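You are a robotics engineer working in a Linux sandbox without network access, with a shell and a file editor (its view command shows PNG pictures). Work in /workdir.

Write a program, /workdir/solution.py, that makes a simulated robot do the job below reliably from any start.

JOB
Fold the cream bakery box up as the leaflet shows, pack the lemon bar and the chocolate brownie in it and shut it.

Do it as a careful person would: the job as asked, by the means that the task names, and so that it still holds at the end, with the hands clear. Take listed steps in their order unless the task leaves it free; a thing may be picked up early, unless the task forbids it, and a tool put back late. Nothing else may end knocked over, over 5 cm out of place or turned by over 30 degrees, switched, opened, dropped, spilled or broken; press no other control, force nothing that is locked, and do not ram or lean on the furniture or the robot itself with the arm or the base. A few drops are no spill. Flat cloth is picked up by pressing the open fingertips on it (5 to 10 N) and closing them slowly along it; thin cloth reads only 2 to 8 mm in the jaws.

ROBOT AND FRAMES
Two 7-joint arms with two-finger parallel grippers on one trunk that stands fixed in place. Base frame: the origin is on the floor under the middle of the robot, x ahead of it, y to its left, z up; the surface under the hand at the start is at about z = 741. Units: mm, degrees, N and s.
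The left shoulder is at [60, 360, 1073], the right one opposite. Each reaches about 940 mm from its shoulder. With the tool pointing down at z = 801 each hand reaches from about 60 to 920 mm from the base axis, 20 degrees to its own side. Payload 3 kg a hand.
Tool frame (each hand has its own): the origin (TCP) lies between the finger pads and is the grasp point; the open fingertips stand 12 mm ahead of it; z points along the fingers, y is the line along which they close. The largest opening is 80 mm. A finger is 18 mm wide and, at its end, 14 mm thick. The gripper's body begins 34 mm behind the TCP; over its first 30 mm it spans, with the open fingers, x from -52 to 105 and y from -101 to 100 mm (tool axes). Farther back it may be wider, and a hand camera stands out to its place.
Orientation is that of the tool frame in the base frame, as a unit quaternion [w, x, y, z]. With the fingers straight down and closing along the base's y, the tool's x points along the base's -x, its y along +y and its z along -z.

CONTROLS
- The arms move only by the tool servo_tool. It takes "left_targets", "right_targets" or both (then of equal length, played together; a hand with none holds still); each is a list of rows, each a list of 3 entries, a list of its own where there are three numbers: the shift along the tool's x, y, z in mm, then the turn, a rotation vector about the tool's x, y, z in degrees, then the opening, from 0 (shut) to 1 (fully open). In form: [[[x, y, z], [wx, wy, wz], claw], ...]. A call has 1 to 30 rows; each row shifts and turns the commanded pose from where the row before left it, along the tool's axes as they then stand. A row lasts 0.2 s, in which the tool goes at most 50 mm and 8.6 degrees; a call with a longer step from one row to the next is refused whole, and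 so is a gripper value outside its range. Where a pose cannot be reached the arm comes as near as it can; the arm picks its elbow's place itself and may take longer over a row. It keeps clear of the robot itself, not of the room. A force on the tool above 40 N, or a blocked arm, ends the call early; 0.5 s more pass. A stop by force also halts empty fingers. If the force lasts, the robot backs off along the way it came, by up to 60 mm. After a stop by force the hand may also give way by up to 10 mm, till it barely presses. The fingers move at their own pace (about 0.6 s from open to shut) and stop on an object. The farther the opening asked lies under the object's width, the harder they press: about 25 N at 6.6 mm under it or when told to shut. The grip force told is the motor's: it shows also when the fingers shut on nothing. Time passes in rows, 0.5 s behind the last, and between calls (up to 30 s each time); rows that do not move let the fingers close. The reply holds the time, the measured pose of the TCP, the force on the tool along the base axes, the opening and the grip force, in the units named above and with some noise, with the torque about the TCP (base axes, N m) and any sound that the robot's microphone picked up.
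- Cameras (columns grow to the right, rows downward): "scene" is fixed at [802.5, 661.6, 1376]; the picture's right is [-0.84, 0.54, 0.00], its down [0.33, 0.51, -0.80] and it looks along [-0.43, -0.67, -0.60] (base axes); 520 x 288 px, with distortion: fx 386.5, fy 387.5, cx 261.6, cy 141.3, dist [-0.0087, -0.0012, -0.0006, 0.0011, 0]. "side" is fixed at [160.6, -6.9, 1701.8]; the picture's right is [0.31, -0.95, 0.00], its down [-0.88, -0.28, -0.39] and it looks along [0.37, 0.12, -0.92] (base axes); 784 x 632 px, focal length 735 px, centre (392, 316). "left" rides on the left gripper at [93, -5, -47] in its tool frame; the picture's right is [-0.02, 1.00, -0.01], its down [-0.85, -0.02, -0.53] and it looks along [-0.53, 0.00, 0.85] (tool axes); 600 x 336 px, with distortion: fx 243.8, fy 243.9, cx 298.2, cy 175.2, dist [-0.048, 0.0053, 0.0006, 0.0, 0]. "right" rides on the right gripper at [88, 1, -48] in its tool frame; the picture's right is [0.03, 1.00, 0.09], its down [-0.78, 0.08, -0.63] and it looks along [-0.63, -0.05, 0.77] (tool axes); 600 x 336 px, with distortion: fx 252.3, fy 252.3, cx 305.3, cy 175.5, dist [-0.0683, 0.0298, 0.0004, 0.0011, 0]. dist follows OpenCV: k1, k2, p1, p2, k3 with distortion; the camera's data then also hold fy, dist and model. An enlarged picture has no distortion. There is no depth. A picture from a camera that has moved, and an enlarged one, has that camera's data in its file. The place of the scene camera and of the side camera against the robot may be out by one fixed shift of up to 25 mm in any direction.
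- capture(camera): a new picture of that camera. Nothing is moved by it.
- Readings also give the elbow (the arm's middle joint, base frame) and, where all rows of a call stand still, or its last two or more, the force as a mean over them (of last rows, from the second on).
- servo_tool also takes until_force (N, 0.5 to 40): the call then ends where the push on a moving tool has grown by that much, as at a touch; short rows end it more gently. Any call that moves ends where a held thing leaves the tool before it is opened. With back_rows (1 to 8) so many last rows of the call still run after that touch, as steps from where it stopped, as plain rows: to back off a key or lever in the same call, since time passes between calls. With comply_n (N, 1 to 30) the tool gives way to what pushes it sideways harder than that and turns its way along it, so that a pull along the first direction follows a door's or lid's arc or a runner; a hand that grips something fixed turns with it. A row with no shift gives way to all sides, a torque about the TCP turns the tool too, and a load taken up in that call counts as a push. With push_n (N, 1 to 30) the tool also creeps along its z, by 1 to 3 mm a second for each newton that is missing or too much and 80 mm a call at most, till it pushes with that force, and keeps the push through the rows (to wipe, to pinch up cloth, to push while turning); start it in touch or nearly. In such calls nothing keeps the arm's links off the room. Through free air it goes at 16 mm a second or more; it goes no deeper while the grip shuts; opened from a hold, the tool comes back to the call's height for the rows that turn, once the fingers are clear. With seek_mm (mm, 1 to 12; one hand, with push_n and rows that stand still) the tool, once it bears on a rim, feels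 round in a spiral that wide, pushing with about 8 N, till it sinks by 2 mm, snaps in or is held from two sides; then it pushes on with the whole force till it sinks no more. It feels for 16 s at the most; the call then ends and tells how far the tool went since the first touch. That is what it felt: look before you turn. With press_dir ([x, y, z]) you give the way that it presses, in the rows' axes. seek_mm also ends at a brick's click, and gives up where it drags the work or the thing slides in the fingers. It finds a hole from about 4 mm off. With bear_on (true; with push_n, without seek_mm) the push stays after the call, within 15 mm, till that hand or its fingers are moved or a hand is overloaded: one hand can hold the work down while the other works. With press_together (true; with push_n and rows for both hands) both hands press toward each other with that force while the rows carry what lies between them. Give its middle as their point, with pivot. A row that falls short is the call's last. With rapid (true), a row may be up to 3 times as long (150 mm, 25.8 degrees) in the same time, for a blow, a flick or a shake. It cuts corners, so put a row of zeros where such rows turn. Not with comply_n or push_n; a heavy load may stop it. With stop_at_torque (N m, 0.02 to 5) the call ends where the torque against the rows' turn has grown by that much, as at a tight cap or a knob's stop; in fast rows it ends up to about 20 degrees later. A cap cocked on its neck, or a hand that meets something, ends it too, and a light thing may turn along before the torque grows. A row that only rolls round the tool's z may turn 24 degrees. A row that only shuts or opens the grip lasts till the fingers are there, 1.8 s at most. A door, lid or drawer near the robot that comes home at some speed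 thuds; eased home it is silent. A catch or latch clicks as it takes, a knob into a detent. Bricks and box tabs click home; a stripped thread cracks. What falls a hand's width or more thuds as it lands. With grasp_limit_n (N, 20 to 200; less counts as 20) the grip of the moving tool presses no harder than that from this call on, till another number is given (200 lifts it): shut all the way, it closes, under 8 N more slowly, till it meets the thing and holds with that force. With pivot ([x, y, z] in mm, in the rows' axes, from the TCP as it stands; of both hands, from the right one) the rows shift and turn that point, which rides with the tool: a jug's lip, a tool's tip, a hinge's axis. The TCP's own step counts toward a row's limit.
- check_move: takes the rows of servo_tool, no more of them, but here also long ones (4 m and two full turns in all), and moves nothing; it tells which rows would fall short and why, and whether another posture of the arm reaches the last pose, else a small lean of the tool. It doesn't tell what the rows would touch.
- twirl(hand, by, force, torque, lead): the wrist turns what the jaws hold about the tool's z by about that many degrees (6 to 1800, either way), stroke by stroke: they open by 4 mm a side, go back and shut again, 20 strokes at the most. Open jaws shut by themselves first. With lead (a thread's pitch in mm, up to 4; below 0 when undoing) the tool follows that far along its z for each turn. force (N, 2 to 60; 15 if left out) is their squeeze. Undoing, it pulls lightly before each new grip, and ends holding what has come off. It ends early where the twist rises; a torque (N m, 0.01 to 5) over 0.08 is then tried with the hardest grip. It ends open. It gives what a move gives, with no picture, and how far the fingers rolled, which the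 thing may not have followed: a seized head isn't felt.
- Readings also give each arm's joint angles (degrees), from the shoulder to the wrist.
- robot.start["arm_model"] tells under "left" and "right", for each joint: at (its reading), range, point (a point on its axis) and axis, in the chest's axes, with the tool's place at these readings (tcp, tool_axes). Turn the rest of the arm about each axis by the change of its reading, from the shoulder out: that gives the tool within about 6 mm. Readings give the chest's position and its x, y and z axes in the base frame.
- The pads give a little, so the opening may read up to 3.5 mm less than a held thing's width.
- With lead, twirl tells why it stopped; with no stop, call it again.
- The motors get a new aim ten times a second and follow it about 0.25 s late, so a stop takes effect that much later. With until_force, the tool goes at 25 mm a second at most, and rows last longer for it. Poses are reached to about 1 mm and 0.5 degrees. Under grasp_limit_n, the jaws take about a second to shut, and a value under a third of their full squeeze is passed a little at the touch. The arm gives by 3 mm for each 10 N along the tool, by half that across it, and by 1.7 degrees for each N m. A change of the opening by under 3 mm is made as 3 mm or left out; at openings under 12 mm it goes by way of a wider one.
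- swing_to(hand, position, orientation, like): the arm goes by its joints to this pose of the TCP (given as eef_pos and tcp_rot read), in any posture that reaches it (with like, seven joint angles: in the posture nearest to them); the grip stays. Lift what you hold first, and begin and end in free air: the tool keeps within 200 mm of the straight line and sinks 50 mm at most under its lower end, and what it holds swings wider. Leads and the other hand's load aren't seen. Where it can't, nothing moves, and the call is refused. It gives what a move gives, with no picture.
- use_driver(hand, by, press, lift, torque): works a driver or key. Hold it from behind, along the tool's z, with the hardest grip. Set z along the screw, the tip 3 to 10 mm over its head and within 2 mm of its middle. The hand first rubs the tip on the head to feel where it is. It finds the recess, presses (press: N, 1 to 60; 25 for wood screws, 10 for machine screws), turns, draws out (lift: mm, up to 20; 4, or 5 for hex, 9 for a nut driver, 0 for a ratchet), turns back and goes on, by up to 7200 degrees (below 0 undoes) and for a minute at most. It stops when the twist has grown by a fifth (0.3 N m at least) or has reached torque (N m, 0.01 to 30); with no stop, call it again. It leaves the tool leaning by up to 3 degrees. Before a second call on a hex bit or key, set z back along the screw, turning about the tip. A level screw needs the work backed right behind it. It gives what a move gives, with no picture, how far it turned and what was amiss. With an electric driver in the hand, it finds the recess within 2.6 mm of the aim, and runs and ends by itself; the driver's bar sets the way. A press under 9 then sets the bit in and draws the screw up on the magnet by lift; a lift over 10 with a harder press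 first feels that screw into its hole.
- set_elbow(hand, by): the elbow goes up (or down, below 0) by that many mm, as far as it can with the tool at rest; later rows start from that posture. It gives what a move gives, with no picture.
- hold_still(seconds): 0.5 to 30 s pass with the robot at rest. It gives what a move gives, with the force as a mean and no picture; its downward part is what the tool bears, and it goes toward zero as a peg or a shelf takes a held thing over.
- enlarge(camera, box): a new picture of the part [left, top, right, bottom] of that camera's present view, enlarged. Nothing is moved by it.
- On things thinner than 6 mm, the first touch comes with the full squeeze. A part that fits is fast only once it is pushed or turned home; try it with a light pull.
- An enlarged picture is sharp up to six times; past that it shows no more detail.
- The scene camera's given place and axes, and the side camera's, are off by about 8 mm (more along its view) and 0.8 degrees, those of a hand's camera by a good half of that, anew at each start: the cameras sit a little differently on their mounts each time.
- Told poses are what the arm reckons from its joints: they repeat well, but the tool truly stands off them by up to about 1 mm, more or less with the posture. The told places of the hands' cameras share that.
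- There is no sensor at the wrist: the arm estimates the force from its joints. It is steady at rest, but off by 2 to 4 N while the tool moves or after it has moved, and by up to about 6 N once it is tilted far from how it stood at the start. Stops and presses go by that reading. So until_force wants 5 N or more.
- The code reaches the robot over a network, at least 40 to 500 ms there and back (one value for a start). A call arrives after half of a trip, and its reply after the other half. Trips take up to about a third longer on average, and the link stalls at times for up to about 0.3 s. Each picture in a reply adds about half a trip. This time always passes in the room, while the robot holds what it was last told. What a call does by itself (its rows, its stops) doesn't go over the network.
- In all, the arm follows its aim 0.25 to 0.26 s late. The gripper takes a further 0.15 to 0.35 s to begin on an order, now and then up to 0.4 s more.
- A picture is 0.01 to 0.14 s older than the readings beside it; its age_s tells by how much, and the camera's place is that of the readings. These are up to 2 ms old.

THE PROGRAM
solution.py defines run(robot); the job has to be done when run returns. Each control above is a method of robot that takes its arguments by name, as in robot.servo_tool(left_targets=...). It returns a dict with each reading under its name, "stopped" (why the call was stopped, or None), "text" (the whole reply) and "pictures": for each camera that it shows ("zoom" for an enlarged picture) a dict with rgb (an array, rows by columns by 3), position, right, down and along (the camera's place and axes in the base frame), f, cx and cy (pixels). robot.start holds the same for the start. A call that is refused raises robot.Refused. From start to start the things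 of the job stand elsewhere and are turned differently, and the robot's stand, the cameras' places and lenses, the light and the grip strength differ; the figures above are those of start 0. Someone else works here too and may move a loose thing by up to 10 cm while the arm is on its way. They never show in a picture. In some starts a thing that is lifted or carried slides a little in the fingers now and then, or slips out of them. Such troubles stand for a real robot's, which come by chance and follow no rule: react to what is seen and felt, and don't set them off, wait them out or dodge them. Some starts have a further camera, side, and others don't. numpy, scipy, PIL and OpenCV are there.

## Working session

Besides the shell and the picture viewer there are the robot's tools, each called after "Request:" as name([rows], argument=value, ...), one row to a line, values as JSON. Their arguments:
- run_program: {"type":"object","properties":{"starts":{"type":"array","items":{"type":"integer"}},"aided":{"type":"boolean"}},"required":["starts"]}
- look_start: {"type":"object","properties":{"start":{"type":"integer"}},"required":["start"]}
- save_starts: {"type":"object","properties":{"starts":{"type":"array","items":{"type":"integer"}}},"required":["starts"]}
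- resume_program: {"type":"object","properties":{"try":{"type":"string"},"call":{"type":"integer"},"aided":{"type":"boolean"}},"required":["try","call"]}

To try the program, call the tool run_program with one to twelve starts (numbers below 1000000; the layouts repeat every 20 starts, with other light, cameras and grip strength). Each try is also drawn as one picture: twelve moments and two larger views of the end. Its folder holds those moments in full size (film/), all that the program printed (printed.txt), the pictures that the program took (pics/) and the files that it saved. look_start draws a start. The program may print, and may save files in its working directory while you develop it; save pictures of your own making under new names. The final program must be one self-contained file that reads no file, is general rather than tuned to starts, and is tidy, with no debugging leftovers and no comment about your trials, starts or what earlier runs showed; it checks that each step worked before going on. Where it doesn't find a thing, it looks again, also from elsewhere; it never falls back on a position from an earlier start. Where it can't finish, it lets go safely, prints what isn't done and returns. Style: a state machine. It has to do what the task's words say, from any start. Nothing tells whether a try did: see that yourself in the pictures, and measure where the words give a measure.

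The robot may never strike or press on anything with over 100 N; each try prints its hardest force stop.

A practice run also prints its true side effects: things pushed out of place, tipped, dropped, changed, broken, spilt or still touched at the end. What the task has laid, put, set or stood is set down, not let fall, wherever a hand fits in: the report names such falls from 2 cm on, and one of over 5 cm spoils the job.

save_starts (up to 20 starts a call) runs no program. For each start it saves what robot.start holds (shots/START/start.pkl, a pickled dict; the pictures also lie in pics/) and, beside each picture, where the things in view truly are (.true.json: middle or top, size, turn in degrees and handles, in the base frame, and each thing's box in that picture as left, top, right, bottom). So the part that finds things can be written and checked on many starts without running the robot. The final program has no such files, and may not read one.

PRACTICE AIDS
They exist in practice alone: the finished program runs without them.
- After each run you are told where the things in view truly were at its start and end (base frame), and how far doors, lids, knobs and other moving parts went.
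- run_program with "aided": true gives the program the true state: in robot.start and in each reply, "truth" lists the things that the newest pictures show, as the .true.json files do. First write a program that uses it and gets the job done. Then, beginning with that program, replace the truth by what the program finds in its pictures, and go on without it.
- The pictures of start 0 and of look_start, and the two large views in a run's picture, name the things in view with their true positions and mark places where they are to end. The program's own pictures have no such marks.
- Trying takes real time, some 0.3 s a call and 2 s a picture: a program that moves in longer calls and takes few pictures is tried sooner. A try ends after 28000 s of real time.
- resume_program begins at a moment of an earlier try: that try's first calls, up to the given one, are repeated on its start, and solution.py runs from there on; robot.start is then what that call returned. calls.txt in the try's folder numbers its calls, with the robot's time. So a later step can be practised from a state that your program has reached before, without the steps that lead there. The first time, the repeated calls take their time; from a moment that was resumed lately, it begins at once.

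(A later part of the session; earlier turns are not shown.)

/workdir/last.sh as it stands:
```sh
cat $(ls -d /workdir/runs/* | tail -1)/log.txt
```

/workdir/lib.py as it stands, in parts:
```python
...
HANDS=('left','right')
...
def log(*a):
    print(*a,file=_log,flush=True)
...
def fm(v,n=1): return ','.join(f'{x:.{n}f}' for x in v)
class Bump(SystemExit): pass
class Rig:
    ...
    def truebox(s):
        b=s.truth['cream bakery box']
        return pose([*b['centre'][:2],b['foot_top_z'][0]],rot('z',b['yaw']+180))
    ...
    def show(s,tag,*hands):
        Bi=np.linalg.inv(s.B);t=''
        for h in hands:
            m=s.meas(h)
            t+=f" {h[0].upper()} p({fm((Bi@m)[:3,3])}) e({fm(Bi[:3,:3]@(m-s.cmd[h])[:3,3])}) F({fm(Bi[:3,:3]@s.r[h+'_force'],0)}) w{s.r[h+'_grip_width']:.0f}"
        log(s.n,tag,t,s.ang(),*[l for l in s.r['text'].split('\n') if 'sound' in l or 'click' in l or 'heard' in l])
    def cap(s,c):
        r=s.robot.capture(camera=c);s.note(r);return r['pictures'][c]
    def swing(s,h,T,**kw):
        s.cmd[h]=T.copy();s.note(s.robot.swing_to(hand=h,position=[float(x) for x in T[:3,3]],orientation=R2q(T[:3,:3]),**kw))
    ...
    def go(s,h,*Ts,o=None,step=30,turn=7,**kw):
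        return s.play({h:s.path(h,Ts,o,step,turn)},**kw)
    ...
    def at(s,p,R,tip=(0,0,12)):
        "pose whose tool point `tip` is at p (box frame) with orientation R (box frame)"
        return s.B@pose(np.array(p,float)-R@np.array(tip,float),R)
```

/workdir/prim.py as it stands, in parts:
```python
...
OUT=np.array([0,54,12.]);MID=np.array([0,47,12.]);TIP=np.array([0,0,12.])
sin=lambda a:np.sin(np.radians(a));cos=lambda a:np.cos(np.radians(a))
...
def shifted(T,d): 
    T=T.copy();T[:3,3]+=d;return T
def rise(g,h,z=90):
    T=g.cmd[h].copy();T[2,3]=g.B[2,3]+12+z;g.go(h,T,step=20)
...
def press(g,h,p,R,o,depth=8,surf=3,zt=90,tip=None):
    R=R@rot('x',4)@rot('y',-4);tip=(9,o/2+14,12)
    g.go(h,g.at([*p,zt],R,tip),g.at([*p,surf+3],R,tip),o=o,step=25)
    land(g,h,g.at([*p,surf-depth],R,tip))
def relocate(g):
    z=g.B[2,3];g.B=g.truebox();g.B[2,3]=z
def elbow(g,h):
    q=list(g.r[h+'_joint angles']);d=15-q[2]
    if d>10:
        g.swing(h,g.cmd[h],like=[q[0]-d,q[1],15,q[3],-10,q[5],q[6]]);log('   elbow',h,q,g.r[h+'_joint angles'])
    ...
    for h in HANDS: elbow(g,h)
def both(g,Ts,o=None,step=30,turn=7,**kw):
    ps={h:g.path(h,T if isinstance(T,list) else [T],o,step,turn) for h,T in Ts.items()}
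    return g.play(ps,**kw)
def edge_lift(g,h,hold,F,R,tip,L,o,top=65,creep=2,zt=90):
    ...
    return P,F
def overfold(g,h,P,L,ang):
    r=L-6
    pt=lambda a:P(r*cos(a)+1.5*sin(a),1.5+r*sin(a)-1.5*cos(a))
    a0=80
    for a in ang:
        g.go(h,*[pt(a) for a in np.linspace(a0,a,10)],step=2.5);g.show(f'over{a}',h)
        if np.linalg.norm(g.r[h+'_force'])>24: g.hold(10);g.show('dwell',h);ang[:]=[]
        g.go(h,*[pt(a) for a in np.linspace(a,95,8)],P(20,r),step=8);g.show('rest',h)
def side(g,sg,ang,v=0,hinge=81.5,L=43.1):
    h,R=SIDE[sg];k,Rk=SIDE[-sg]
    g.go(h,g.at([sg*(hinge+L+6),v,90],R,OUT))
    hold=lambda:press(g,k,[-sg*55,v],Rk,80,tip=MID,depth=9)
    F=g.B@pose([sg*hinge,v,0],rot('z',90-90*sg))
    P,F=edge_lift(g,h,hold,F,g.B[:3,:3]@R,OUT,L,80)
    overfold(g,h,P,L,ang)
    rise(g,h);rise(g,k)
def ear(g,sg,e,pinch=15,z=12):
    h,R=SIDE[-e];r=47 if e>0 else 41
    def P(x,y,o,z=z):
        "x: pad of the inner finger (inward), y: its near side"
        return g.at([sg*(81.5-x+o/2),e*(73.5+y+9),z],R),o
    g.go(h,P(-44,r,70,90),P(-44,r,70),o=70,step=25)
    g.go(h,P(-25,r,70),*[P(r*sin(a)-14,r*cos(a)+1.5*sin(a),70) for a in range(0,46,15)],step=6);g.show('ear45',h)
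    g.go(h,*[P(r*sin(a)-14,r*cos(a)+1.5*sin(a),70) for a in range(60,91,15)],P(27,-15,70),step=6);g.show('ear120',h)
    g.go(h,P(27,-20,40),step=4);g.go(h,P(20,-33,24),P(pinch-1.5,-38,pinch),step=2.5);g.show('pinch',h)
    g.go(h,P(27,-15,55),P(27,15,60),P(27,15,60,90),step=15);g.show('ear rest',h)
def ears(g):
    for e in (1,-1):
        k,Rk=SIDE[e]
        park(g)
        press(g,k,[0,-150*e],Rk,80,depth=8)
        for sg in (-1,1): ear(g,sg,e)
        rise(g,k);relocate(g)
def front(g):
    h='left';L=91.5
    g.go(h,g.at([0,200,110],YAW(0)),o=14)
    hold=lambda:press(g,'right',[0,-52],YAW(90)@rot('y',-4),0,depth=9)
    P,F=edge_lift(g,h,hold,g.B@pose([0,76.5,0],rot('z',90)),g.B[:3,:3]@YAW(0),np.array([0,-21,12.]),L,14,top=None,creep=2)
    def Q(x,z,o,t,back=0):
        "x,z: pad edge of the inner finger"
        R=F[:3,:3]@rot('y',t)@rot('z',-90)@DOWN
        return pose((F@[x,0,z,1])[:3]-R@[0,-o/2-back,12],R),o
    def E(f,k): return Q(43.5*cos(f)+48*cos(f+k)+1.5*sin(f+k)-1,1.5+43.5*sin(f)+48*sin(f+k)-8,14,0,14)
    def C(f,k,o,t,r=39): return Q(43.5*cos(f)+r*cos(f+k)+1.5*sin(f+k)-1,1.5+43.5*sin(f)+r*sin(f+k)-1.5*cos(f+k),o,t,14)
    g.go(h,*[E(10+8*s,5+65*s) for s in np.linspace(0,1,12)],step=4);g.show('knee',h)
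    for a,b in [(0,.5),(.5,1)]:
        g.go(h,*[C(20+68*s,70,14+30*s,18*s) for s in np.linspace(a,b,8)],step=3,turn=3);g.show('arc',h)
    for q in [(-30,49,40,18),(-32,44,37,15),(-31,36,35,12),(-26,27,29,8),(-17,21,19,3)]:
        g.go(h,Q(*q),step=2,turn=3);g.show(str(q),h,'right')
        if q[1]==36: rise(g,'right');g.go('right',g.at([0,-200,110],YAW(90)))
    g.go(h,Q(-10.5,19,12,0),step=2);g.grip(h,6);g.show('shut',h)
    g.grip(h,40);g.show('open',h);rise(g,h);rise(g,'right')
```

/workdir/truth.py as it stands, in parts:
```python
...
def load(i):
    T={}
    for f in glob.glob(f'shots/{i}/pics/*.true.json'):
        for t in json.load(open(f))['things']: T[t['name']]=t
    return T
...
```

```bash
cd /workdir && cat > arm.py <<'E'
import numpy as np,pickle
from scipy.spatial.transform import Rotation as Rot
AM=pickle.load(open('/workdir/shots/0/start.pkl','rb'))['arm_model']
def rot(ax,a): return Rot.from_euler(ax,a,degrees=True).as_matrix()
DOWN=np.diag([-1.,1,-1])
def pose(p,R=np.eye(3)):
    T=np.eye(4);T[:3,:3]=R;T[:3,3]=p;return T
def rodr(a,t):
    K=np.array([[0,-a[2],a[1]],[a[2],0,-a[0]],[-a[1],a[0],0]]);return np.eye(3)+np.sin(t)*K+(1-np.cos(t))*K@K
def fk(h,q):
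    m=AM[h];T=np.eye(4);P=[];A=[]
    for p,a,d in zip(np.array(m['point']),np.array(m['axis']),np.radians(np.array(q)-m['at'])):
        P.append(T[:3,:3]@p+T[:3,3]);A.append(T[:3,:3]@a)
        R=rodr(a/np.linalg.norm(a),d);T=T@pose(p-R@p,R)
    return T@pose(m['tcp'],np.array(m['tool_axes']).T),np.array(P),np.array(A)
def ik(h,T,j3,q0=None):
    "T in chest frame"
    sg=1 if h=='left' else -1
    d=T[:2,3]-[60,360*sg];b=-sg*np.degrees(np.arctan2(d[1],d[0]))
    yaw=np.degrees(np.arctan2(-T[1,0],-T[0,0]));j7=(b+sg*yaw+225)%360-225
    q=np.array([b-j3*0.8,25,j3,125,-j3*0.7,30,j7]) if q0 is None else np.array(q0,float)
    q[2]=j3;free=[0,1,3,4,5,6];lo,hi=np.array(AM[h]['range']).T
    for i in range(40):
        X,P,A=fk(h,q)
        e=np.r_[(T-X)[:3,3]/300,Rot.from_matrix(T[:3,:3]@X[:3,:3].T).as_rotvec()]
        if np.abs(e).max()<1e-3: return q
        J=np.r_[np.cross(A,X[:3,3]-P).T/300,A.T][:,free]
        dq=np.degrees(np.linalg.solve(J.T@J+1e-4*np.eye(6),J.T@e));q[free]+=dq/max(1,np.abs(dq).max()/20);q=np.clip(q,lo,hi)
def balls(h,q):
    X,P,A=fk(h,q);S,E3,E,W=P[0],P[2],P[3],P[4];f=A[4]*np.sign(A[4]@(W-E));y=A[5]*SIDE;z=X[:3,2];t=X[:3,3];ty=X[:3,1];tx=X[:3,0]
    segs=[('up',S,E3,60),('el',E-60*A[3],E+60*A[3],58),('fa',E,W-270*f,58),('fa',W-270*f,W-200*f,56),('fb',W-200*f+40*y,W+85*y,45),('w',W-10*y,W+70*y,48),
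      ('m7',t-245*z,t-140*z,48),('hand',t-66*z-72*ty,t-66*z+72*ty,33),('box',t-60*z-30*tx-25*ty,t-60*z-30*tx+25*ty,24),('cam',t-55*z+90*tx-25*ty,t-55*z+90*tx+25*ty,20)]
    C=[];N=[]
    for n,a,b,r in segs:
        k=int(np.linalg.norm(b-a)/20)+2;C+=[np.c_[np.linspace(a,b,k),np.full(k,r)]];N+=[n]*k
    return np.vstack(C),N
SIDE=-1
def gap(ql,qr,hands=False):
    a,na=balls('left',ql);b,nb=balls('right',qr)
    D=np.linalg.norm(a[:,None,:3]-b[None,:,:3],axis=2)-a[:,None,3]-b[None,:,3]
    H=('hand','box','cam')
    if not hands: D[np.ix_(np.isin(na,H),np.isin(nb,H))]=999
    i,j=np.unravel_index(D.argmin(),D.shape);return round(D[i,j]),na[i],nb[j]
E
grep -h -B2 "meet the other" runs/*/log.txt | cut -c1-200 | head -60; cat runs/026*/log.txt | cut -c1-220 | head -40; python -c "
import pickle
print([list(pickle.load(open(f'shots/{i}/start.pkl','rb'))['pictures']) for i in range(4)])"
```

```text
{'stopped': None, 'every row is in reach': '', 'pictures': {}}
(450, -60) -90 every row is in reach
(450, -60) -60 left hand would fall short: row 11 (row 11: the arm would meet the other arm; short by 3.0 mm and 0.0 degrees; another posture of the arm reaches the last pose)
(450, -60) -45 left hand would fall short: row 5, 6 (row 5: the arm would meet the other arm; short by 8.0 mm and 0.0 degrees; another posture of the arm reaches the last pose)
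(450, -60) -30 every row is in reach
(450, -60) -15 left hand would fall short: row 3 (row 3: the arm would meet the other arm; short by 11.0 mm and 0.0 degrees; another posture of the arm reaches the last pose)
(450, -200) -90 every row is in reach
(450, -200) -60 every row is in reach
(450, -200) -45 left hand would fall short: row 3 (row 3: the arm would meet the other arm; short by 9.0 mm and 0.0 degrees; another posture of the arm reaches the last pose)
(450, -200) -30 left hand would fall short: row 3 (row 3: the arm would meet the other arm; short by 8.0 mm and 0.0 degrees; another posture of the arm reaches the last pose)
(450, -200) -15 left hand would fall short: row 3 (row 3: the arm would meet the other arm; short by 8.0 mm and 0.0 degrees; another posture of the arm reaches the last pose)
(600, -150) -90 every row is in reach
(600, -150) -60 every row is in reach
(600, -150) -45 left hand would fall short: row 3, 4 (row 3: the arm would meet the other arm; short by 4.0 mm and 0.0 degrees; another posture of the arm reaches the last pose)
(600, -150) -30 left hand would fall short: row 3 (row 3: the arm would meet the other arm; short by 13.0 mm and 0.0 degrees; another posture of the arm reaches the last pose)
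(600, -150) -15 left hand would fall short: row 2 (row 2: the arm would meet the other arm; short by 20.0 mm and 0.0 degrees; another posture of the arm reaches the last pose)
--
right 90 -35 [9.0, 14.8, 6.8, 148.5, -6.0, 16.9, -74.5]
   left 0 [84, 124, 148, 148] (row 20: the arm would meet the other arm; short by 3.0 mm and 0.0 degrees; no clear postu
   left -45 [84, 92, 156, 164] (row 18: the arm would meet the other arm; short by 9.0 mm and 0.0 degrees; no clear postu
   left -90 [84, 84, 100, 116] (row 24: the arm would meet the other arm; short by 5.0 mm and 0.0 degrees; no clear postu
   left -135 [84, 108, 108, 108] (row 25: the arm would meet the other arm; short by 5.0 mm and 0.0 degrees; no clear postu
   left -179 [92, 124, 132, 140] (row 21: the arm would meet the other arm; short by 6.0 mm and 0.0 degrees; no clear postu
right 90 -135 [-2.4, 14.0, 5.4, 149.9, -4.5, 16.3, -88.9]
   left 0 [132, 124, 148, 148] (row 20: the arm would meet the other arm; short by 3.0 mm and 0.0 degrees; no clear postu
   left -45 [124, 124, 188, 196] (row 14: the arm would meet the other arm; short by 8.0 mm and 0.0 degrees; no clear postu
   left -90 [124, 124, 124, 140] (row 21: the arm would meet the other arm; short by 6.0 mm and 0.0 degrees; no clear postu
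   left -135 [124, 124, 124, 124] (row 23: the arm would meet the other arm; short by 5.0 mm and 0.0 degrees; no clear postu
   left -179 [116, 132, 132, 140] (row 21: the arm would meet the other arm; short by 6.0 mm and 0.0 degrees; no clear postu
right 0 -35 [26.1, 14.9, -7.6, 148.6, 7.2, 16.7, 6.0]
   left 0 [100, 132, 148, 148] (row 20: the arm would meet the other arm; short by 3.0 mm and 0.0 degrees; no clear postu
   left -45 [100, 108, 180, 188] (row 15: the arm would meet the other arm; short by 9.0 mm and 0.0 degrees; no clear postu
   left -90 [100, 100, 116, 132] (row 22: the arm would meet the other arm; short by 6.0 mm and 0.0 degrees; no clear postu
   left -135 [100, 108, 116, 108] (row 25: the arm would meet the other arm; short by 8.0 mm and 0.0 degrees; no clear postu
   left -179 [92, 124, 132, 140] (row 21: the arm would meet the other arm; short by 6.0 mm and 0.0 degrees; no clear postu
right -60 -35 [40.7, 15.8, -20.2, 148.2, 18.1, 17.6, 57.9]
   left 0 [140, 140, 148, 140] (row 21: the arm would meet the other arm; short by 8.0 mm and 0.0 degrees; no clear postu
   left -45 [140, 140, 196, 204] (row 13: the arm would meet the other arm; short by 5.0 mm and 0.0 degrees; no clear postu
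   left -90 [132, 132, 132, 148] (row 20: the arm would meet the other arm; short by 3.0 mm and 0.0 degrees; no clear postu
   left -135 [132, 132, 132, 132] (row 22: the arm would meet the other arm; short by 6.0 mm and 0.0 degrees; no clear postu
   left -179 [132, 132, 156, 172] (row 17: the arm would meet the other arm; short by 10.0 mm and 0.0 degrees; no clear post
right 45 -35 [17.4, 14.6, -0.3, 148.8, 0.3, 16.3, -34.1]
   left 0 [84, 124, 148, 140] (row 21: the arm would meet the other arm; short by 8.0 mm and 0.0 degrees; no clear postu
   left -45 [84, 92, 164, 180] (row 16: the arm would meet the other arm; short by 6.0 mm and 0.0 degrees; no clear postu
   left -90 [84, 84, 108, 124] (row 23: the arm would meet the other arm; short by 6.0 mm and 0.0 degrees; no clear postu
   left -135 [84, 108, 108, 108] (row 25: the arm would meet the other arm; short by 5.0 mm and 0.0 degrees; no clear postu
   left -179 [84, 124, 132, 140] (row 21: the arm would meet the other arm; short by 5.0 mm and 0.0 degrees; no clear postu
right 135 -35 [-2.0, 15.4, 16.3, 148.3, -15.4, 17.4, -112.6]
   left 0 [84, 124, 148, 148] (row 20: the arm would meet the other arm; short by 3.0 mm and 0.0 degrees; no clear postu
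   left -45 [84, 100, 132, 156] (row 19: the arm would meet the other arm; short by 5.0 mm and 0.0 degrees; no clear postu
   left -90 [92, 92, 84, 100] (row 26: the arm would meet the other arm; short by 8.0 mm and 0.0 degrees; no clear postu
   left -135 [92, 108, 108, 108] (row 25: the arm would meet the other arm; short by 6.0 mm and 0.0 degrees; no clear postu
   left -179 [84, 124, 132, 140] (row 21: the arm would meet the other arm; short by 6.0 mm and 0.0 degrees; no clear postu
--
9 short  L p(0.4,152.7,75.0) e(0.3,16.1,-11.4) F(-1,5,1) w0 R p(1.4,-35.1,14.9) e(1.4,-0.1,7.9) F(-3,-1,24) w80 Ls=72 Rs=71 Lfe=87 Rfe=85 Lbe=88 Rbe=86 F=30 T=15 I=13 box(474,-197,736,6,t0)
[39.1, 28.4, 6.1, 122.6, -5.6, 29.7, 55.6] [38.1, 26.9, -14.4, 144.1, 33.9, 11.6, -104.4]
left hand would fall short: row 1 (row 1: the arm would meet the other arm; short by 20.0 mm and 0.0 degrees; no clear posture reaches the last pose from here; it does with the tool turned by [-12.0, 
--
161 short  L p(147.3,49.0,142.4) e(0.6,0.5,0.2) F(1,3,1) w80 R p(115.2,-55.7,50.8) e(-84.8,4.3,35.8) F(-4,-2,-2) w80  box(406,-16,737,60,t0)
[16.7, 2.8, 13.8, 149.3, -1.4, 27.8, -51.7] [13.3, 42.2, 30.0, 109.7, -35.8, 37.8, -72.2]
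resumed /workdir/runs/024_start10/states.pkl
7 edge e2.1  L p(-0.1,180.1,12.9) e(-0.1,2.1,1.4) F(-2,7,3) w0 Ls=72 Rs=71 Lfe=87 Rfe=85 Lbe=88 Rbe=86 box(473,-197,736,6,t0)
8 edge e4.2  L p(-0.0,179.8,13.0) e(-0.0,4.2,1.5) F(-2,12,5) w0 Ls=72 Rs=71 Lfe=87 Rfe=85 Lbe=88 Rbe=86 box(474,-197,736,6,t0)
   SHORT left [-0.3 16.1 11.4]  | , 1.0]]
9 short  L p(0.4,152.7,75.0) e(0.3,16.1,-11.4) F(-1,5,1) w0 R p(1.4,-35.1,14.9) e(1.4,-0.1,7.9) F(-3,-1,24) w80 Ls=72 Rs=71 Lfe=87 Rfe=85 Lbe=88 Rbe=86 F=30 T=15 I=13 box(474,-197,736,6,t0)
[39.1, 28.4, 6.1, 122.6, -5.6, 29.7, 55.6] [38.1, 26.9, -14.4, 144.1, 33.9, 11.6, -104.4]
left hand would fall short: row 1 (row 1: the arm would meet the other arm; short by 20.0 mm and 0.0 degrees; no clear posture reaches the last pose from here; it does with the tool turned by [-12.0, 9.0, 0.0] degrees ab
['stopped', 'text', 'time_s', 'left_eef_pos', 'left_tcp_rot', 'left_force', 'left_moment', 'left_grip_width', 'left_gripper_force', 'left_joint angles', 'left_elbow', 'right_eef_pos', 'right_tcp_rot', 'right_force', 'rig
time_s: 191.9
left_eef_pos: [457.4, -45.1, 810.0]
left_tcp_rot: [-0.003, -0.054, 0.999, 0.002]
left_force: [-1.5, 5.3, 1
[['scene', 'right', 'left', 'side'], ['scene', 'right', 'left', 'side'], ['scene', 'right', 'left', 'side'], ['scene', 'right', 'left', 'side']]
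```

```bash
cd /workdir && python - <<'E'
import arm
from arm import *
S=[([47.6, 40.8, 17.4, 108.5, -18.1, 32.0, -7.8],[0.8, 36.0, 15.5, 125.5, -20.6, 16.5, -63.5]),
([39.1, 28.4, 6.1, 122.6, -5.6, 29.7, 55.6],[38.1, 26.9, -14.4, 144.1, 33.9, 11.6, -104.4]),
([16.7, 2.8, 13.8, 149.3, -1.4, 27.8, -51.7],[13.3, 42.2, 30.0, 109.7, -35.8, 37.8, -72.2]),
([35.1, 38.1, 14.4, 114.4, -0.5, 17.0, 51.9],[-3.4, 27.4, 17.0, 146.4, 12.2, 2.1, -96.7])]
for s in (-1,1):
    arm.SIDE=s
    print([gap(*x) for x in S])
for x in S[:1]:
  for h,q in zip(('left','right'),x):
    X,P,A=fk(h,q);print(X[:3,3].round(),P[3].round(),P[4].round(),ik(h,X,q[2]).round())
E
python -c "
import cv2
a=cv2.imread('/workdir/runs/035_start10/film.png');print(a.shape)"; ls runs/035_start10/film
```

```text
[(65, 'hand', 'w'), (35, 'hand', 'm7'), (-6, 'box', 'm7'), (-2, 'hand', 'm7')]
[(5, 'fb', 'fb'), (12, 'm7', 'fb'), (-6, 'box', 'm7'), (-2, 'hand', 'm7')]
[ 324. -212. -293.] [221. 147. 188.] [ 306. -119.  -89.] [ 48.  41.  17. 109. -18.  32.  -8.]
[ 583. -173. -320.] [ 310. -334.  209.] [ 498. -235. -121.] [  1.  36.  16. 126. -21.  16. -63.]
(1000, 1280, 3)
00_0s.png
01_0s.png
02_0s.png
03_7s.png
04_14s.png
05_21s.png
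06_21s.png
07_28s.png
08_34s.png
09_43s.png
10_43s.png
11_44s.png
```

```bash
cd /workdir && sed -i 's/^SIDE=-1/SIDE=1/' arm.py && cat > m1.py <<'E'
from arm import *
YAW=lambda a:rot('z',a)@DOWN
J=(-15,0,15,30,45)
def ev(B,cfgs):
    G=np.full((5,5),999.)
    for l,r in cfgs:
        L=[ik('left',B@l,j) for j in J];R=[ik('right',B@r,j) for j in J]
        for i in range(5):
            for k in range(5):
                G[i,k]=min(G[i,k],-99 if L[i] is None or R[k] is None else gap(L[i],R[k])[0])
    return G
if __name__=='__main__':
  for dv in (0,35):
    cf=[(pose([-100,dv,30],YAW(-90)),pose([110-dv*1.4,-dv,15],YAW(90))),(pose([-110+dv*1.4,dv,15],YAW(-90)),pose([100,-dv,30],YAW(90)))]
    print('dv',dv)
    for x in (420,520,620):
        for y in (-50,-150,-250,-320):
            o=[]
            for yaw in (20,0,-20,-40):
                G=ev(pose([x,y,-335],rot('z',yaw)),cf);i,k=np.unravel_index(G.argmax(),G.shape)
                o.append(f'{yaw}: {G[1,1]:4.0f} {G[2,2]:4.0f} best{G.max():4.0f}({J[i]},{J[k]})')
            print(x,y,' | '.join(o))
E
python m1.py
```

```text
dv 0
420 -50 20:  -32  -40 best  -2(-15,45) | 0:  -16   -5 best  22(0,45) | -20:   -3   14 best  58(-15,45) | -40:   18   50 best  69(-15,30)
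420 -150 20:  -47  -55 best  -8(-15,45) | 0:   -8   -9 best  12(-15,-15) | -20:   -7    3 best  43(-15,45) | -40:    2   33 best  69(-15,45)
420 -250 20:  -50  -68 best  -8(-15,-15) | 0:  -10  -11 best  17(-15,-15) | -20:   -4   -5 best  25(0,45) | -40:   -5   13 best  61(-15,45)
420 -320 20:  -40  -72 best -13(-15,-15) | 0:  -15  -23 best  20(-15,-15) | -20:    3   -6 best  26(-15,-15) | -40:   -5    2 best  42(-15,45)
520 -50 20:  -24  -36 best  -5(-15,-15) | 0:  -29  -18 best   5(-15,45) | -20:   -9    4 best  37(-15,45) | -40:   11   35 best  69(-15,45)
520 -150 20:  -35  -49 best -11(-15,-15) | 0:  -21  -23 best  -1(-15,45) | -20:  -17   -3 best  25(-15,45) | -40:   -1   19 best  63(-15,45)
520 -250 20:  -39  -58 best  -8(-15,-15) | 0:   -4  -21 best  19(-15,-15) | -20:  -17  -11 best  11(-15,45) | -40:   -8    5 best  44(-15,45)
520 -320 20:  -99  -99 best -99(-15,-15) | 0:   -4  -16 best  14(-15,-15) | -20:  -12  -17 best   5(-15,-15) | -40:  -13   -2 best  30(-15,45)
620 -50 20:  -45  -60 best -25(-15,-15) | 0:  -51  -38 best -12(-15,45) | -20:  -18   -4 best  16(-15,45) | -40:    6   22 best  56(-15,45)
620 -150 20:  -29  -38 best -14(-15,0) | 0:  -42  -41 best -18(-15,45) | -20:  -28  -12 best   9(-15,45) | -40:   -3   11 best  44(-15,45)
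620 -250 20:  -35  -44 best -20(-15,-15) | 0:  -25  -39 best  -4(-15,-15) | -20:  -34  -24 best   1(-15,45) | -40:  -13    1 best  29(-15,45)
620 -320 20:  -99  -99 best -99(-15,-15) | 0:  -99  -99 best -99(-15,-15) | -20:  -33  -31 best  -6(-15,45) | -40:  -21   -5 best  18(-15,45)
dv 35
420 -50 20:  -44  -36 best  -1(-15,45) | 0:  -33  -10 best  38(-15,45) | -20:   -4   29 best  47(-15,30) | -40:   37   47 best  47(-15,15)
420 -150 20:  -38  -41 best -14(-15,-15) | 0:  -40  -25 best  23(-15,45) | -20:  -23   11 best  47(-15,45) | -40:   11   47 best  47(-15,15)
420 -250 20:  -23  -40 best  -9(-15,-15) | 0:  -38  -37 best   2(-15,45) | -20:  -38  -11 best  40(30,45) | -40:  -15   29 best  47(-15,30)
420 -320 20:  -33  -39 best  -9(-15,-15) | 0:  -28  -40 best  -9(-15,-15) | -20:  -39  -27 best  21(30,45) | -40:  -31    8 best  47(-15,45)
520 -50 20:  -54  -44 best -21(-15,45) | 0:  -38  -23 best  16(-15,45) | -20:  -13   13 best  47(-15,45) | -40:   26   47 best  47(-15,15)
520 -150 20:  -47  -48 best -25(-15,-15) | 0:  -44  -34 best   3(0,45) | -20:  -28   -4 best  43(-15,45) | -40:    5   37 best  47(-15,30)
520 -250 20:  -28  -49 best  -8(-15,-15) | 0:  -45  -41 best -14(-15,45) | -20:  -38  -22 best  23(-15,45) | -40:  -16   14 best  47(-15,45)
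520 -320 20:  -23  -44 best  -9(-15,-15) | 0:  -41  -45 best -15(-15,-15) | -20:  -43  -32 best   8(-15,45) | -40:  -29   -2 best  47(-15,45)
620 -50 20:  -68  -56 best -37(-15,45) | 0:  -42  -32 best  -7(-15,45) | -20:  -19    1 best  36(-15,45) | -40:   19   43 best  47(-15,30)
620 -150 20:  -60  -61 best -41(-15,-15) | 0:  -51  -39 best -16(-15,45) | -20:  -31  -13 best  24(-15,45) | -40:    1   26 best  47(-15,30)
620 -250 20:  -42  -60 best -16(-15,-15) | 0:  -58  -48 best -27(-15,45) | -20:  -40  -27 best   8(-15,45) | -40:  -17    7 best  47(0,45)
620 -320 20:  -99  -99 best -99(-15,-15) | 0:  -99  -99 best -99(-15,-15) | -20:  -99  -99 best -99(-15,-15) | -40:  -99  -99 best -99(-15,-15)
```

```bash
cd /workdir
python - <<'E'
s=open('lib.py').read()
s=s.replace("class Bump","""def chain(m,q):
    T=np.eye(4);P=[];A=[]
    for p,a,d in zip(np.array(m['point']),np.array(m['axis']),np.array(q)-m['at']):
        P.append(T[:3,:3]@p+T[:3,3]);A.append(T[:3,:3]@a)
        R=Rot.from_rotvec(a*d,degrees=True).as_matrix();T=T@pose(p-R@p,R)
    return T@pose(m['tcp'],np.array(m['tool_axes']).T),np.array(P),np.array(A)
def posture(m,sg,T,j3):
    d=T[:2,3]-m['point'][0][:2];b=-sg*np.degrees(np.arctan2(d[1],d[0]))
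    yaw=np.degrees(np.arctan2(-T[1,0],-T[0,0]))
    q=np.array([b-j3*0.8,25,j3,125,-j3*0.7,30,(b+sg*yaw+225)%360-225]);free=[0,1,3,4,5,6];lo,hi=np.array(m['range']).T
    for i in range(60):
        X,P,A=chain(m,q)
        e=np.r_[(T-X)[:3,3]/300,Rot.from_matrix(T[:3,:3]@X[:3,:3].T).as_rotvec()]
        if np.abs(e).max()<2e-3: return q
        J=np.r_[np.cross(A,X[:3,3]-P).T/300,A.T][:,free]
        dq=np.degrees(np.linalg.solve(J.T@J+1e-4*np.eye(6),J.T@e));q[free]+=dq/max(1,np.abs(dq).max()/20);q=np.clip(q,lo,hi)
class Bump""")
open('lib.py','w').write(s)
s=open('prim.py').read()
i=s.index('def elbow');j=s.index('def both(')
s=s[:i]+'''J3={'left':5,'right':35}
def elbow(g,h,j3=None):
    j3=J3[h] if j3 is None else j3;q0=g.r[h+'_joint angles']
    if abs(q0[2]-j3)>8:
        q=posture(g.robot.start['arm_model'][h] if 'arm_model' in g.robot.start else pickle.load(open('/workdir/shots/0/start.pkl','rb'))['arm_model'][h],1 if h=='left' else -1,shifted(g.cmd[h],-np.array(g.r['chest position'])),j3)
        g.swing(h,g.cmd[h],like=q.tolist());log('   elbow',h,q0,g.r[h+'_joint angles'])
def hover(g,h,T,**kw): g.go(h,T,**kw);elbow(g,h)
def park(g,z=130):
    hover(g,'left',g.at([-150,150,z],YAW(-90)));hover(g,'right',g.at([150,-150,z],YAW(90)))
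def drag(g,x,y,yaw,depth=4,step=3):
    B0=g.B;y0=np.degrees(np.arctan2(B0[1,0],B0[0,0]));pts={'left':(0,100),'right':(0,-110)}
    for h,a in zip(HANDS,(-90,90)): hover(g,h,g.at([*pts[h],120],YAW(a+yaw-y0)),o=0)
    for h,a in zip(HANDS,(-90,90)): press(g,h,pts[h],YAW(a+yaw-y0),0,depth=depth)
    Bs=[pose(B0[:3,3]+s*np.array([x-B0[0,3],y-B0[1,3],0]),rot('z',y0+s*(yaw-y0))) for s in np.linspace(0,1,7)[1:]]
    both(g,{h:[shifted(g.cmd[h],((B-B0)@[*pts[h],0,1])[:3]) for B in Bs] for h in HANDS},step=step);g.show('dragged',*HANDS)
    for h in HANDS: rise(g,h)
    relocate(g)
'''+s[j:]
i=s.index('def side(');j=s.index('def ear(')
s=s[:i]+'''def side(g,sg,ang,v=0,hinge=81.5,L=43.1,dv=35,hu=15):
    h,R=SIDE[sg];k,Rk=SIDE[-sg]
    hover(g,h,g.at([sg*(hinge+L+6),v-sg*dv,110],R,OUT),o=80)
    hover(g,k,g.at([-sg*hu,v+sg*dv,110],Rk,OUT),o=80)
    hold=lambda:press(g,k,[-sg*hu,v+sg*(dv+9)],Rk,80,depth=9)
    F=g.B@pose([sg*hinge,v-sg*dv,0],rot('z',90-90*sg))
    P,F=edge_lift(g,h,hold,F,g.B[:3,:3]@R,OUT,L,80)
    overfold(g,h,P,L,ang)
    log(g.r['left_joint angles'],g.r['right_joint angles'])
    rise(g,h);rise(g,k)
'''+s[j:]
open('prim.py','w').write(s)
E
cat > e8.py <<'E'
def run(robot):
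    g=Rig(robot);g.B=g.truebox()
    g.cap('scene')
    for i in range(3):
        drag(g,465,-220,-45)
        if g.B[1,0]<-sin(42): break
    side(g,-1,[145,155,163,170,176,182]);relocate(g)
    side(g,1,[150,160,168,174,180]);g.cap('scene');relocate(g)
    ears(g);park(g)
    g.cap('left');g.cap('right');g.cap('scene');g.show('end')
    front(g)
    g.cap('left');g.cap('right');g.cap('scene');g.show('end')
E
cat lib.py prim.py e8.py > solution.py
```

```text
(no output)
```

Request:
run_program(starts=[10], aided=true)

```text
start 10: the program ran to its end; ended at 273 s after 93 calls; force stops 0; side effects: bake box lid is still touched; picture: runs/036_start10/film.png
truly, at the start (base frame, mm): cream bakery box middle [472.0, -193.0, 736.0], turned -174.0 degrees; lemon bar middle [460.0, 151.0, 758.0], turned 55.0 degrees; cream bakery box inside top [472.0, -195.0, 738.0], turned -174.0 degrees; chocolate brownie middle [536.0, 123.0, 758.0], turned -91.0 degrees; serving board middle [506.0, 153.0, 740.0], turned -116.0 degrees; cream bakery box back wall middle [481.0, -291.0, 736.0], turned to -0.0 degrees (shut 90.0, open 0.0); cream bakery box left back ear middle [584.0, -281.0, 736.0], turned to 0.0 degrees (shut 90.0, open 0.0); cream bakery box left side middle [574.0, -183.0, 736.0], turned to 0.0 degrees (shut 90.0, open 0.0); cream bakery box right back ear middle [379.0, -301.0, 736.0], turned to 0.0 degrees (shut 90.0, open 0.0); cream bakery box right side middle [369.0, -203.0, 736.0], turned to 0.0 degrees (shut 90.0, open 0.0); cream bakery box lid middle [490.0, -384.0, 736.0], turned to 0.0 degrees (shut 90.0, open 0.0); cream bakery box left lid wing middle [583.0, -378.0, 736.0], turned to 0.0 degrees (shut 90.0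, open 0.0); cream bakery box front wall middle [462.0, -96.0, 736.0], turned to -0.0 degrees (shut 90.0, open 0.0); cream bakery box right lid wing middle [398.0, -396.0, 736.0], turned to 0.0 degrees (shut 90.0, open 0.0); cream bakery box wall top middle [460.0, -71.0, 736.0], turned to -0.0 degrees (shut 90.0, open 0.0); cream bakery box left front ear middle [565.0, -84.0, 736.0], turned to -0.0 degrees (shut 90.0, open 0.0)
truly, at the end (base frame, mm): cream bakery box middle [464.0, -219.0, 737.0], turned 133.0 degrees; lemon bar middle [460.0, 151.0, 758.0], turned 55.0 degrees; cream bakery box inside top [463.0, -220.0, 738.0], turned 133.0 degrees; chocolate brownie middle [536.0, 123.0, 758.0], turned -91.0 degrees; cream bakery box left lid wing middle [388.0, -420.0, 737.0], turned to 0.1 degrees (shut 90.0, open 0.0); cream bakery box left back ear middle [465.0, -351.0, 760.0], turned to -45.3 degrees (shut 90.0, open 0.0); cream bakery box back wall middle [393.0, -286.0, 736.0], turned to -0.0 degrees (shut 90.0, open 0.0); cream bakery box lid middle [325.0, -350.0, 736.0], turned to 0.0 degrees (shut 90.0, open 0.0); cream bakery box left front ear middle [599.0, -227.0, 760.0], turned to -45.2 degrees (shut 90.0, open 0.0); cream bakery box left side middle [519.0, -276.0, 758.0], turned to 96.5 degrees (shut 90.0, open 0.0); cream bakery box lid flap middle [261.0, -411.0, 736.0], turned to -0.0 degrees (shut 90.0, open 0.0); cream bakery box wall top middle [554.0, -134.0, 737.0], turned to 0.1 degrees (shut 90.0, open 0.0); cream bakery box front wall middle [536.0, -151.0, 737.0], turned to 0.0 degrees (shut 90.0, open 0.0); cream bakery box inner wall middle [571.0, -117.0, 737.0], turned to -0.0 degrees (shut 90.0, open 0.0); cream bakery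 box right lid wing middle [259.0, -285.0, 737.0], turned to 0.1 degrees (shut 90.0, open 0.0); cream bakery box right back ear middle [332.0, -212.0, 759.0], turned to -42.6 degrees (shut 90.0, open 0.0)
truly, parts that move: cream bakery box back wall turns from 90 (shut) to 0 (open) degrees: -0 at the start, -0 to -0 on the way, -0 at the end; cream bakery box left back ear turns from 90 (shut) to 0 (open) degrees: 0 at the start, -78.9 to 0 on the way, -45.3 at the end; cream bakery box left side turns from 90 (shut) to 0 (open) degrees: 0 at the start, 0 to 161.2 on the way, 96.5 at the end; cream bakery box right back ear turns from 90 (shut) to 0 (open) degrees: 0 at the start, -78.9 to 0 on the way, -42.6 at the end; cream bakery box right side turns from 90 (shut) to 0 (open) degrees: 0 at the start, 0 to 161.1 on the way, 95.1 at the end; cream bakery box lid turns from 90 (shut) to 0 (open) degrees: 0 at the start, 0 to 0.1 on the way, 0 at the end; cream bakery box left lid wing turns from 90 (shut) to 0 (open) degrees: 0 at the start, 0 to 0.1 on the way, 0.1 at the end; cream bakery box front wall turns from 90 (shut) to 0 (open) degrees: -0 at the start, -0 to -0 on the way, 0 at the end
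```

```bash
cd /workdir && ./last.sh
```

```text
   elbow left [24.8, 28.5, 24.4, 114.4, -17.5, 40.8, -74.9] [41.8, 26.2, 6.9, 115.0, -4.5, 39.2, -83.8]
   elbow right [6.5, 2.9, 1.3, 151.5, -0.6, 25.5, -37.0] [-23.2, 3.4, 30.3, 151.4, -4.4, 25.6, -34.0]
11 dragged  L p(53.8,41.1,16.2) e(0.4,-0.7,3.6) F(-2,2,8) w0 R p(-78.6,-101.0,15.7) e(2.0,-0.7,3.2) F(5,-3,6) w0  box(466,-219,736,-36,t0)
   elbow right [-11.6, -9.2, 23.0, 166.2, 9.4, 22.5, -42.7] [-20.6, -10.0, 33.1, 166.0, 14.0, 22.9, -45.9]
21 dragged  L p(2.6,91.6,16.3) e(-0.0,0.4,3.8) F(-5,2,8) w0 R p(-0.2,-104.8,15.7) e(1.6,-0.6,3.2) F(7,-2,10) w0  box(466,-220,736,-43,t0)
30 edge e2.8  L p(-176.9,35.0,14.7) e(-2.8,-0.3,1.1) F(-8,0,5) w79  box(464,-219,736,-43,t0)
31 lifted  L p(-164.3,36.8,41.4) e(-4.5,1.4,-1.0) F(-14,4,3) w78 Rs=38 box(466,-220,736,-44,t0)
32 seat  L p(-179.9,35.0,16.4) e(-0.6,-0.3,0.1) F(-1,1,-0) w80 Rs=16 box(466,-220,736,-44,t0)
33 raised  L p(-152.7,35.5,45.9) e(-0.8,0.1,0.0) F(-5,-0,-2) w80 Rs=62 box(466,-220,736,-44,t0)
   hinge [-82.5  32.9   0.9]
34 over145  L p(-105.1,34.7,41.1) e(-1.4,-0.6,2.3) F(-7,-0,4) w79 Rs=137 Rfe=-5 Rbe=-5 box(466,-220,736,-44,t0)
35 rest  L p(-153.4,34.9,51.8) e(-0.2,-0.4,-0.1) F(-1,-1,-1) w80 Rs=72 Rfe=-1 Rbe=-1 box(466,-220,736,-44,t0)
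37 over155  L p(-101.6,35.2,37.5) e(-1.3,-0.1,4.2) F(-9,-1,9) w79 Rs=144 Rfe=-21 Rbe=-21 box(466,-220,736,-44,t0)
38 rest  L p(-153.9,35.6,52.5) e(-0.6,0.3,0.6) F(-1,-0,-0) w80 Rs=81 Rfe=-8 Rbe=-8 box(466,-220,736,-44,t0)
40 over163  L p(-99.4,34.9,33.6) e(-1.1,-0.4,5.0) F(-11,-1,12) w79 Rs=150 Rfe=-37 Rbe=-37 box(466,-219,736,-45,t0)
41 rest  L p(-154.1,35.5,52.0) e(-0.8,0.2,0.1) F(-1,-1,-0) w80 Rs=86 Rfe=-21 Rbe=-21 box(466,-219,736,-45,t0)
43 over170  L p(-97.4,34.8,28.4) e(-0.4,-0.5,4.3) F(-9,-1,10) w79 Rs=159 Rfe=-72 Rbe=-72 box(466,-219,736,-45,t0)
44 rest  L p(-153.4,35.0,52.5) e(-0.1,-0.3,0.6) F(-2,-0,-0) w80 Rs=90 Rfe=-35 Rbe=-35 box(466,-219,736,-45,t0)
46 over176  L p(-96.9,34.6,26.9) e(-0.6,-0.7,6.6) F(-11,-1,16) w79 Rs=161 Rfe=-78 Rbe=-78 box(466,-219,736,-45,t0)
47 rest  L p(-154.1,35.0,51.8) e(-0.8,-0.3,-0.1) F(-1,-1,0) w80 Rs=94 Rfe=-39 Rbe=-39 box(466,-219,736,-45,t0)
49 over182  L p(-96.5,34.9,25.4) e(-0.3,-0.5,8.9) F(-12,-1,19) w78 Rs=161 Rfe=-79 Rbe=-79 box(466,-219,736,-45,t0)
50 rest  L p(-153.2,36.1,51.9) e(0.1,0.8,-0.0) F(-0,1,-0) w80 Rs=95 Rfe=-43 Rbe=-43 box(466,-219,736,-45,t0)
[46.5, 29.7, 7.4, 125.1, -3.9, 27.0, -76.5] [-9.1, 26.4, 9.4, 145.9, -43.8, 4.4, -4.3]
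59 edge e2.9  R p(177.1,-36.3,14.7) e(2.9,-1.1,1.6) F(10,0,0) w79 Rs=95 Rfe=-43 Rbe=-43 box(466,-220,736,-45,t0)
60 lifted  R p(163.9,-37.9,43.2) e(3.9,-2.6,1.3) F(11,-6,0) w78 Ls=42 Rs=95 Rfe=-43 Rbe=-43 box(465,-219,736,-46,t0)
61 seat  R p(179.2,-34.9,15.7) e(-0.5,0.4,-0.1) F(-0,-0,1) w80 Ls=16 Rs=95 Rfe=-43 Rbe=-43 box(465,-219,736,-46,t0)
62 raised  R p(152.8,-36.1,45.4) e(0.7,-0.8,-0.0) F(4,-1,-2) w80 Ls=64 Rs=95 Rfe=-43 Rbe=-43 box(465,-219,736,-46,t0)
   hinge [ 81.3 -32.9   0.5]
64 over150  R p(104.4,-35.2,39.2) e(2.2,0.1,3.5) F(7,-1,7) w79 Ls=141 Rs=95 Lfe=-12 Rfe=-43 Lbe=-12 Rbe=-43 box(465,-219,736,-46,t0)
65 rest  R p(153.1,-35.7,51.7) e(-0.5,-0.4,0.3) F(-1,1,-1) w80 Ls=76 Rs=95 Lfe=-2 Rfe=-43 Lbe=-2 Rbe=-43 box(465,-219,736,-46,t0)
67 over160  R p(101.3,-35.0,34.9) e(2.1,0.3,4.9) F(6,-1,14) w79 Ls=148 Rs=95 Lfe=-30 Rfe=-43 Lbe=-30 Rbe=-43 box(465,-219,736,-46,t0)
68 rest  R p(153.6,-35.4,50.8) e(0.0,-0.1,-0.6) F(-1,-1,-1) w80 Ls=84 Rs=95 Lfe=-15 Rfe=-43 Lbe=-15 Rbe=-43 box(465,-219,736,-46,t0)
70 over168  R p(98.5,-35.1,29.1) e(0.9,0.2,4.1) F(3,-2,12) w80 Ls=158 Rs=95 Lfe=-70 Rfe=-43 Lbe=-70 Rbe=-43 box(465,-219,736,-47,t0)
71 rest  R p(154.0,-35.5,51.4) e(0.4,-0.2,-0.0) F(-1,-1,-0) w80 Ls=90 Rs=95 Lfe=-34 Rfe=-43 Lbe=-34 Rbe=-43 box(465,-219,736,-47,t0)
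73 over174  R p(97.7,-35.2,27.2) e(0.9,0.1,6.0) F(3,-1,17) w80 Ls=160 Rs=95 Lfe=-77 Rfe=-43 Lbe=-77 Rbe=-43 box(465,-219,736,-47,t0)
74 rest  R p(153.6,-35.6,51.9) e(0.0,-0.3,0.5) F(-2,-1,0) w80 Ls=93 Rs=95 Lfe=-39 Rfe=-43 Lbe=-39 Rbe=-43 box(465,-219,736,-47,t0)
76 over180  R p(97.7,-35.1,25.5) e(1.2,0.2,8.2) F(4,-4,24) w80 Ls=161 Rs=95 Lfe=-79 Rfe=-43 Lbe=-79 Rbe=-43 box(465,-219,736,-47,t0)
77 dwell  R p(97.6,-34.9,25.4) e(1.1,0.4,8.1) F(4,-3,24) w80 Ls=161 Rs=95 Lfe=-79 Rfe=-43 Lbe=-79 Rbe=-43 box(465,-219,736,-47,t0)
78 rest  R p(153.1,-35.4,51.1) e(-0.5,-0.1,-0.3) F(-2,-1,-0) w80 Ls=97 Rs=95 Lfe=-45 Rfe=-43 Lbe=-45 Rbe=-43 box(465,-219,736,-47,t0)
[44.5, 44.7, 8.0, 103.1, -2.8, 34.6, -82.3] [-23.1, 25.2, 19.6, 138.3, -29.1, 17.3, -22.6]
87 ear45  L p(-97.3,116.7,24.5) e(-0.0,-0.1,0.5) F(-1,-0,-1) w70 Ls=96 Rs=95 Rfe=-43 Lbe=-45 box(464,-219,737,-47,t0)
88 ear120  L p(-90.1,67.0,24.3) e(-0.6,-0.4,0.3) F(-2,-1,-0) w70 Ls=96 Rs=95 Rfe=-43 Lbe=-45 box(464,-219,737,-47,t0)
90 pinch  L p(-75.6,44.9,24.7) e(-0.1,0.4,0.7) F(-1,-0,-1) w16 Ls=96 Rs=95 Rfe=-43 Lbe=-45 Rbe=-43 box(464,-219,737,-47,t0)
91 ear rest  L p(-85.2,97.8,101.9) e(-0.7,0.3,-0.1) F(-1,-0,-1) w60 Ls=96 Rs=95 Rfe=-43 Lbe=-45 box(464,-219,737,-47,t0)
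   SHORT left [ -6.6 -53.3 -77.9]  | , 1.0]]
92 short  L p(107.1,122.8,101.9) e(-53.3,-6.7,77.9) F(-1,-0,-0) w70 R p(52.4,-142.2,16.9) e(-0.5,-0.3,5.6) F(4,3,35) w79 Ls=96 Lfe=-45 Lbe=-45 Rbe=-43 box(464,-219,737,-47,t0)
[44.1, 77.1, 4.4, 27.9, -4.5, 75.0, -90.6] [-5.3, 24.4, -9.9, 150.0, -100.9, -7.1, 44.2]
left hand would fall short: row 1 (row 1: the arm is stretched; short by 94.0 mm and 0.0 degrees; no clear posture reaches the last pose from here)
```

```bash
cd /workdir
python - <<'E'
s=open('prim.py').read()
i=s.index('def overfold');j=s.index('def side(')
s=s[:i]+'''def overfold(g,h,P,L,a,dwell=10):
    r=L-6
    pt=lambda a:P(r*cos(a)+1.5*sin(a),1.5+r*sin(a)-1.5*cos(a))
    g.go(h,*[pt(a) for a in np.linspace(80,a,12)],step=2.5);g.hold(dwell);g.show(f'over{a}',h)
    g.go(h,*[pt(a) for a in np.linspace(a,95,8)],P(20,r),step=8);g.show('rest',h)
'''+s[j:]
s=s.replace("h,R=SIDE[-e];r=47","h,R=SIDE[sg];r=47")
s=s.replace("    g.go(h,P(-44,r,70,90),P(-44,r,70),o=70,step=25)","    hover(g,h,P(-44,r,70,100),o=70);g.go(h,P(-44,r,70),step=25)")
i=s.index('def ears');j=s.index('def front(')
s=s[:i]+'''def ears(g):
    for sg in (1,-1):
        k,Rk=SIDE[-sg];p=[-sg*68,150 if sg>0 else -130]
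        hover(g,k,g.at([*p,110],Rk,OUT))
        press(g,k,p,Rk,80,depth=6)
        for e in (1,-1): ear(g,sg,e)
        rise(g,k);relocate(g)
'''+s[j:]
s=s.replace("j3=J3[h] if j3 is None else j3;","j3=5 if h=='left' else np.interp(np.hypot(*(g.cmd[h][:2,3]-[60,-360])),[340,480],[10,35]);")
s=s.replace("g.go(h,g.at([0,200,110],YAW(0)),o=14)\n    hold=lambda:press(g,'right',[0,-52],YAW(90)@rot('y',-4),0,depth=9)","hover(g,h,g.at([0,200,110],YAW(0)),o=14);hover(g,'right',g.at([54,-40,110],YAW(90)))\n    hold=lambda:press(g,'right',[0,-50],YAW(90),80,depth=9)")
open('prim.py','w').write(s)
E
sed -i 's/\[145,155,163,170,176,182\]/160/; s/\[150,160,168,174,180\]/160/' e8.py
cat lib.py prim.py e8.py > solution.py
```

```text
(no output)
```

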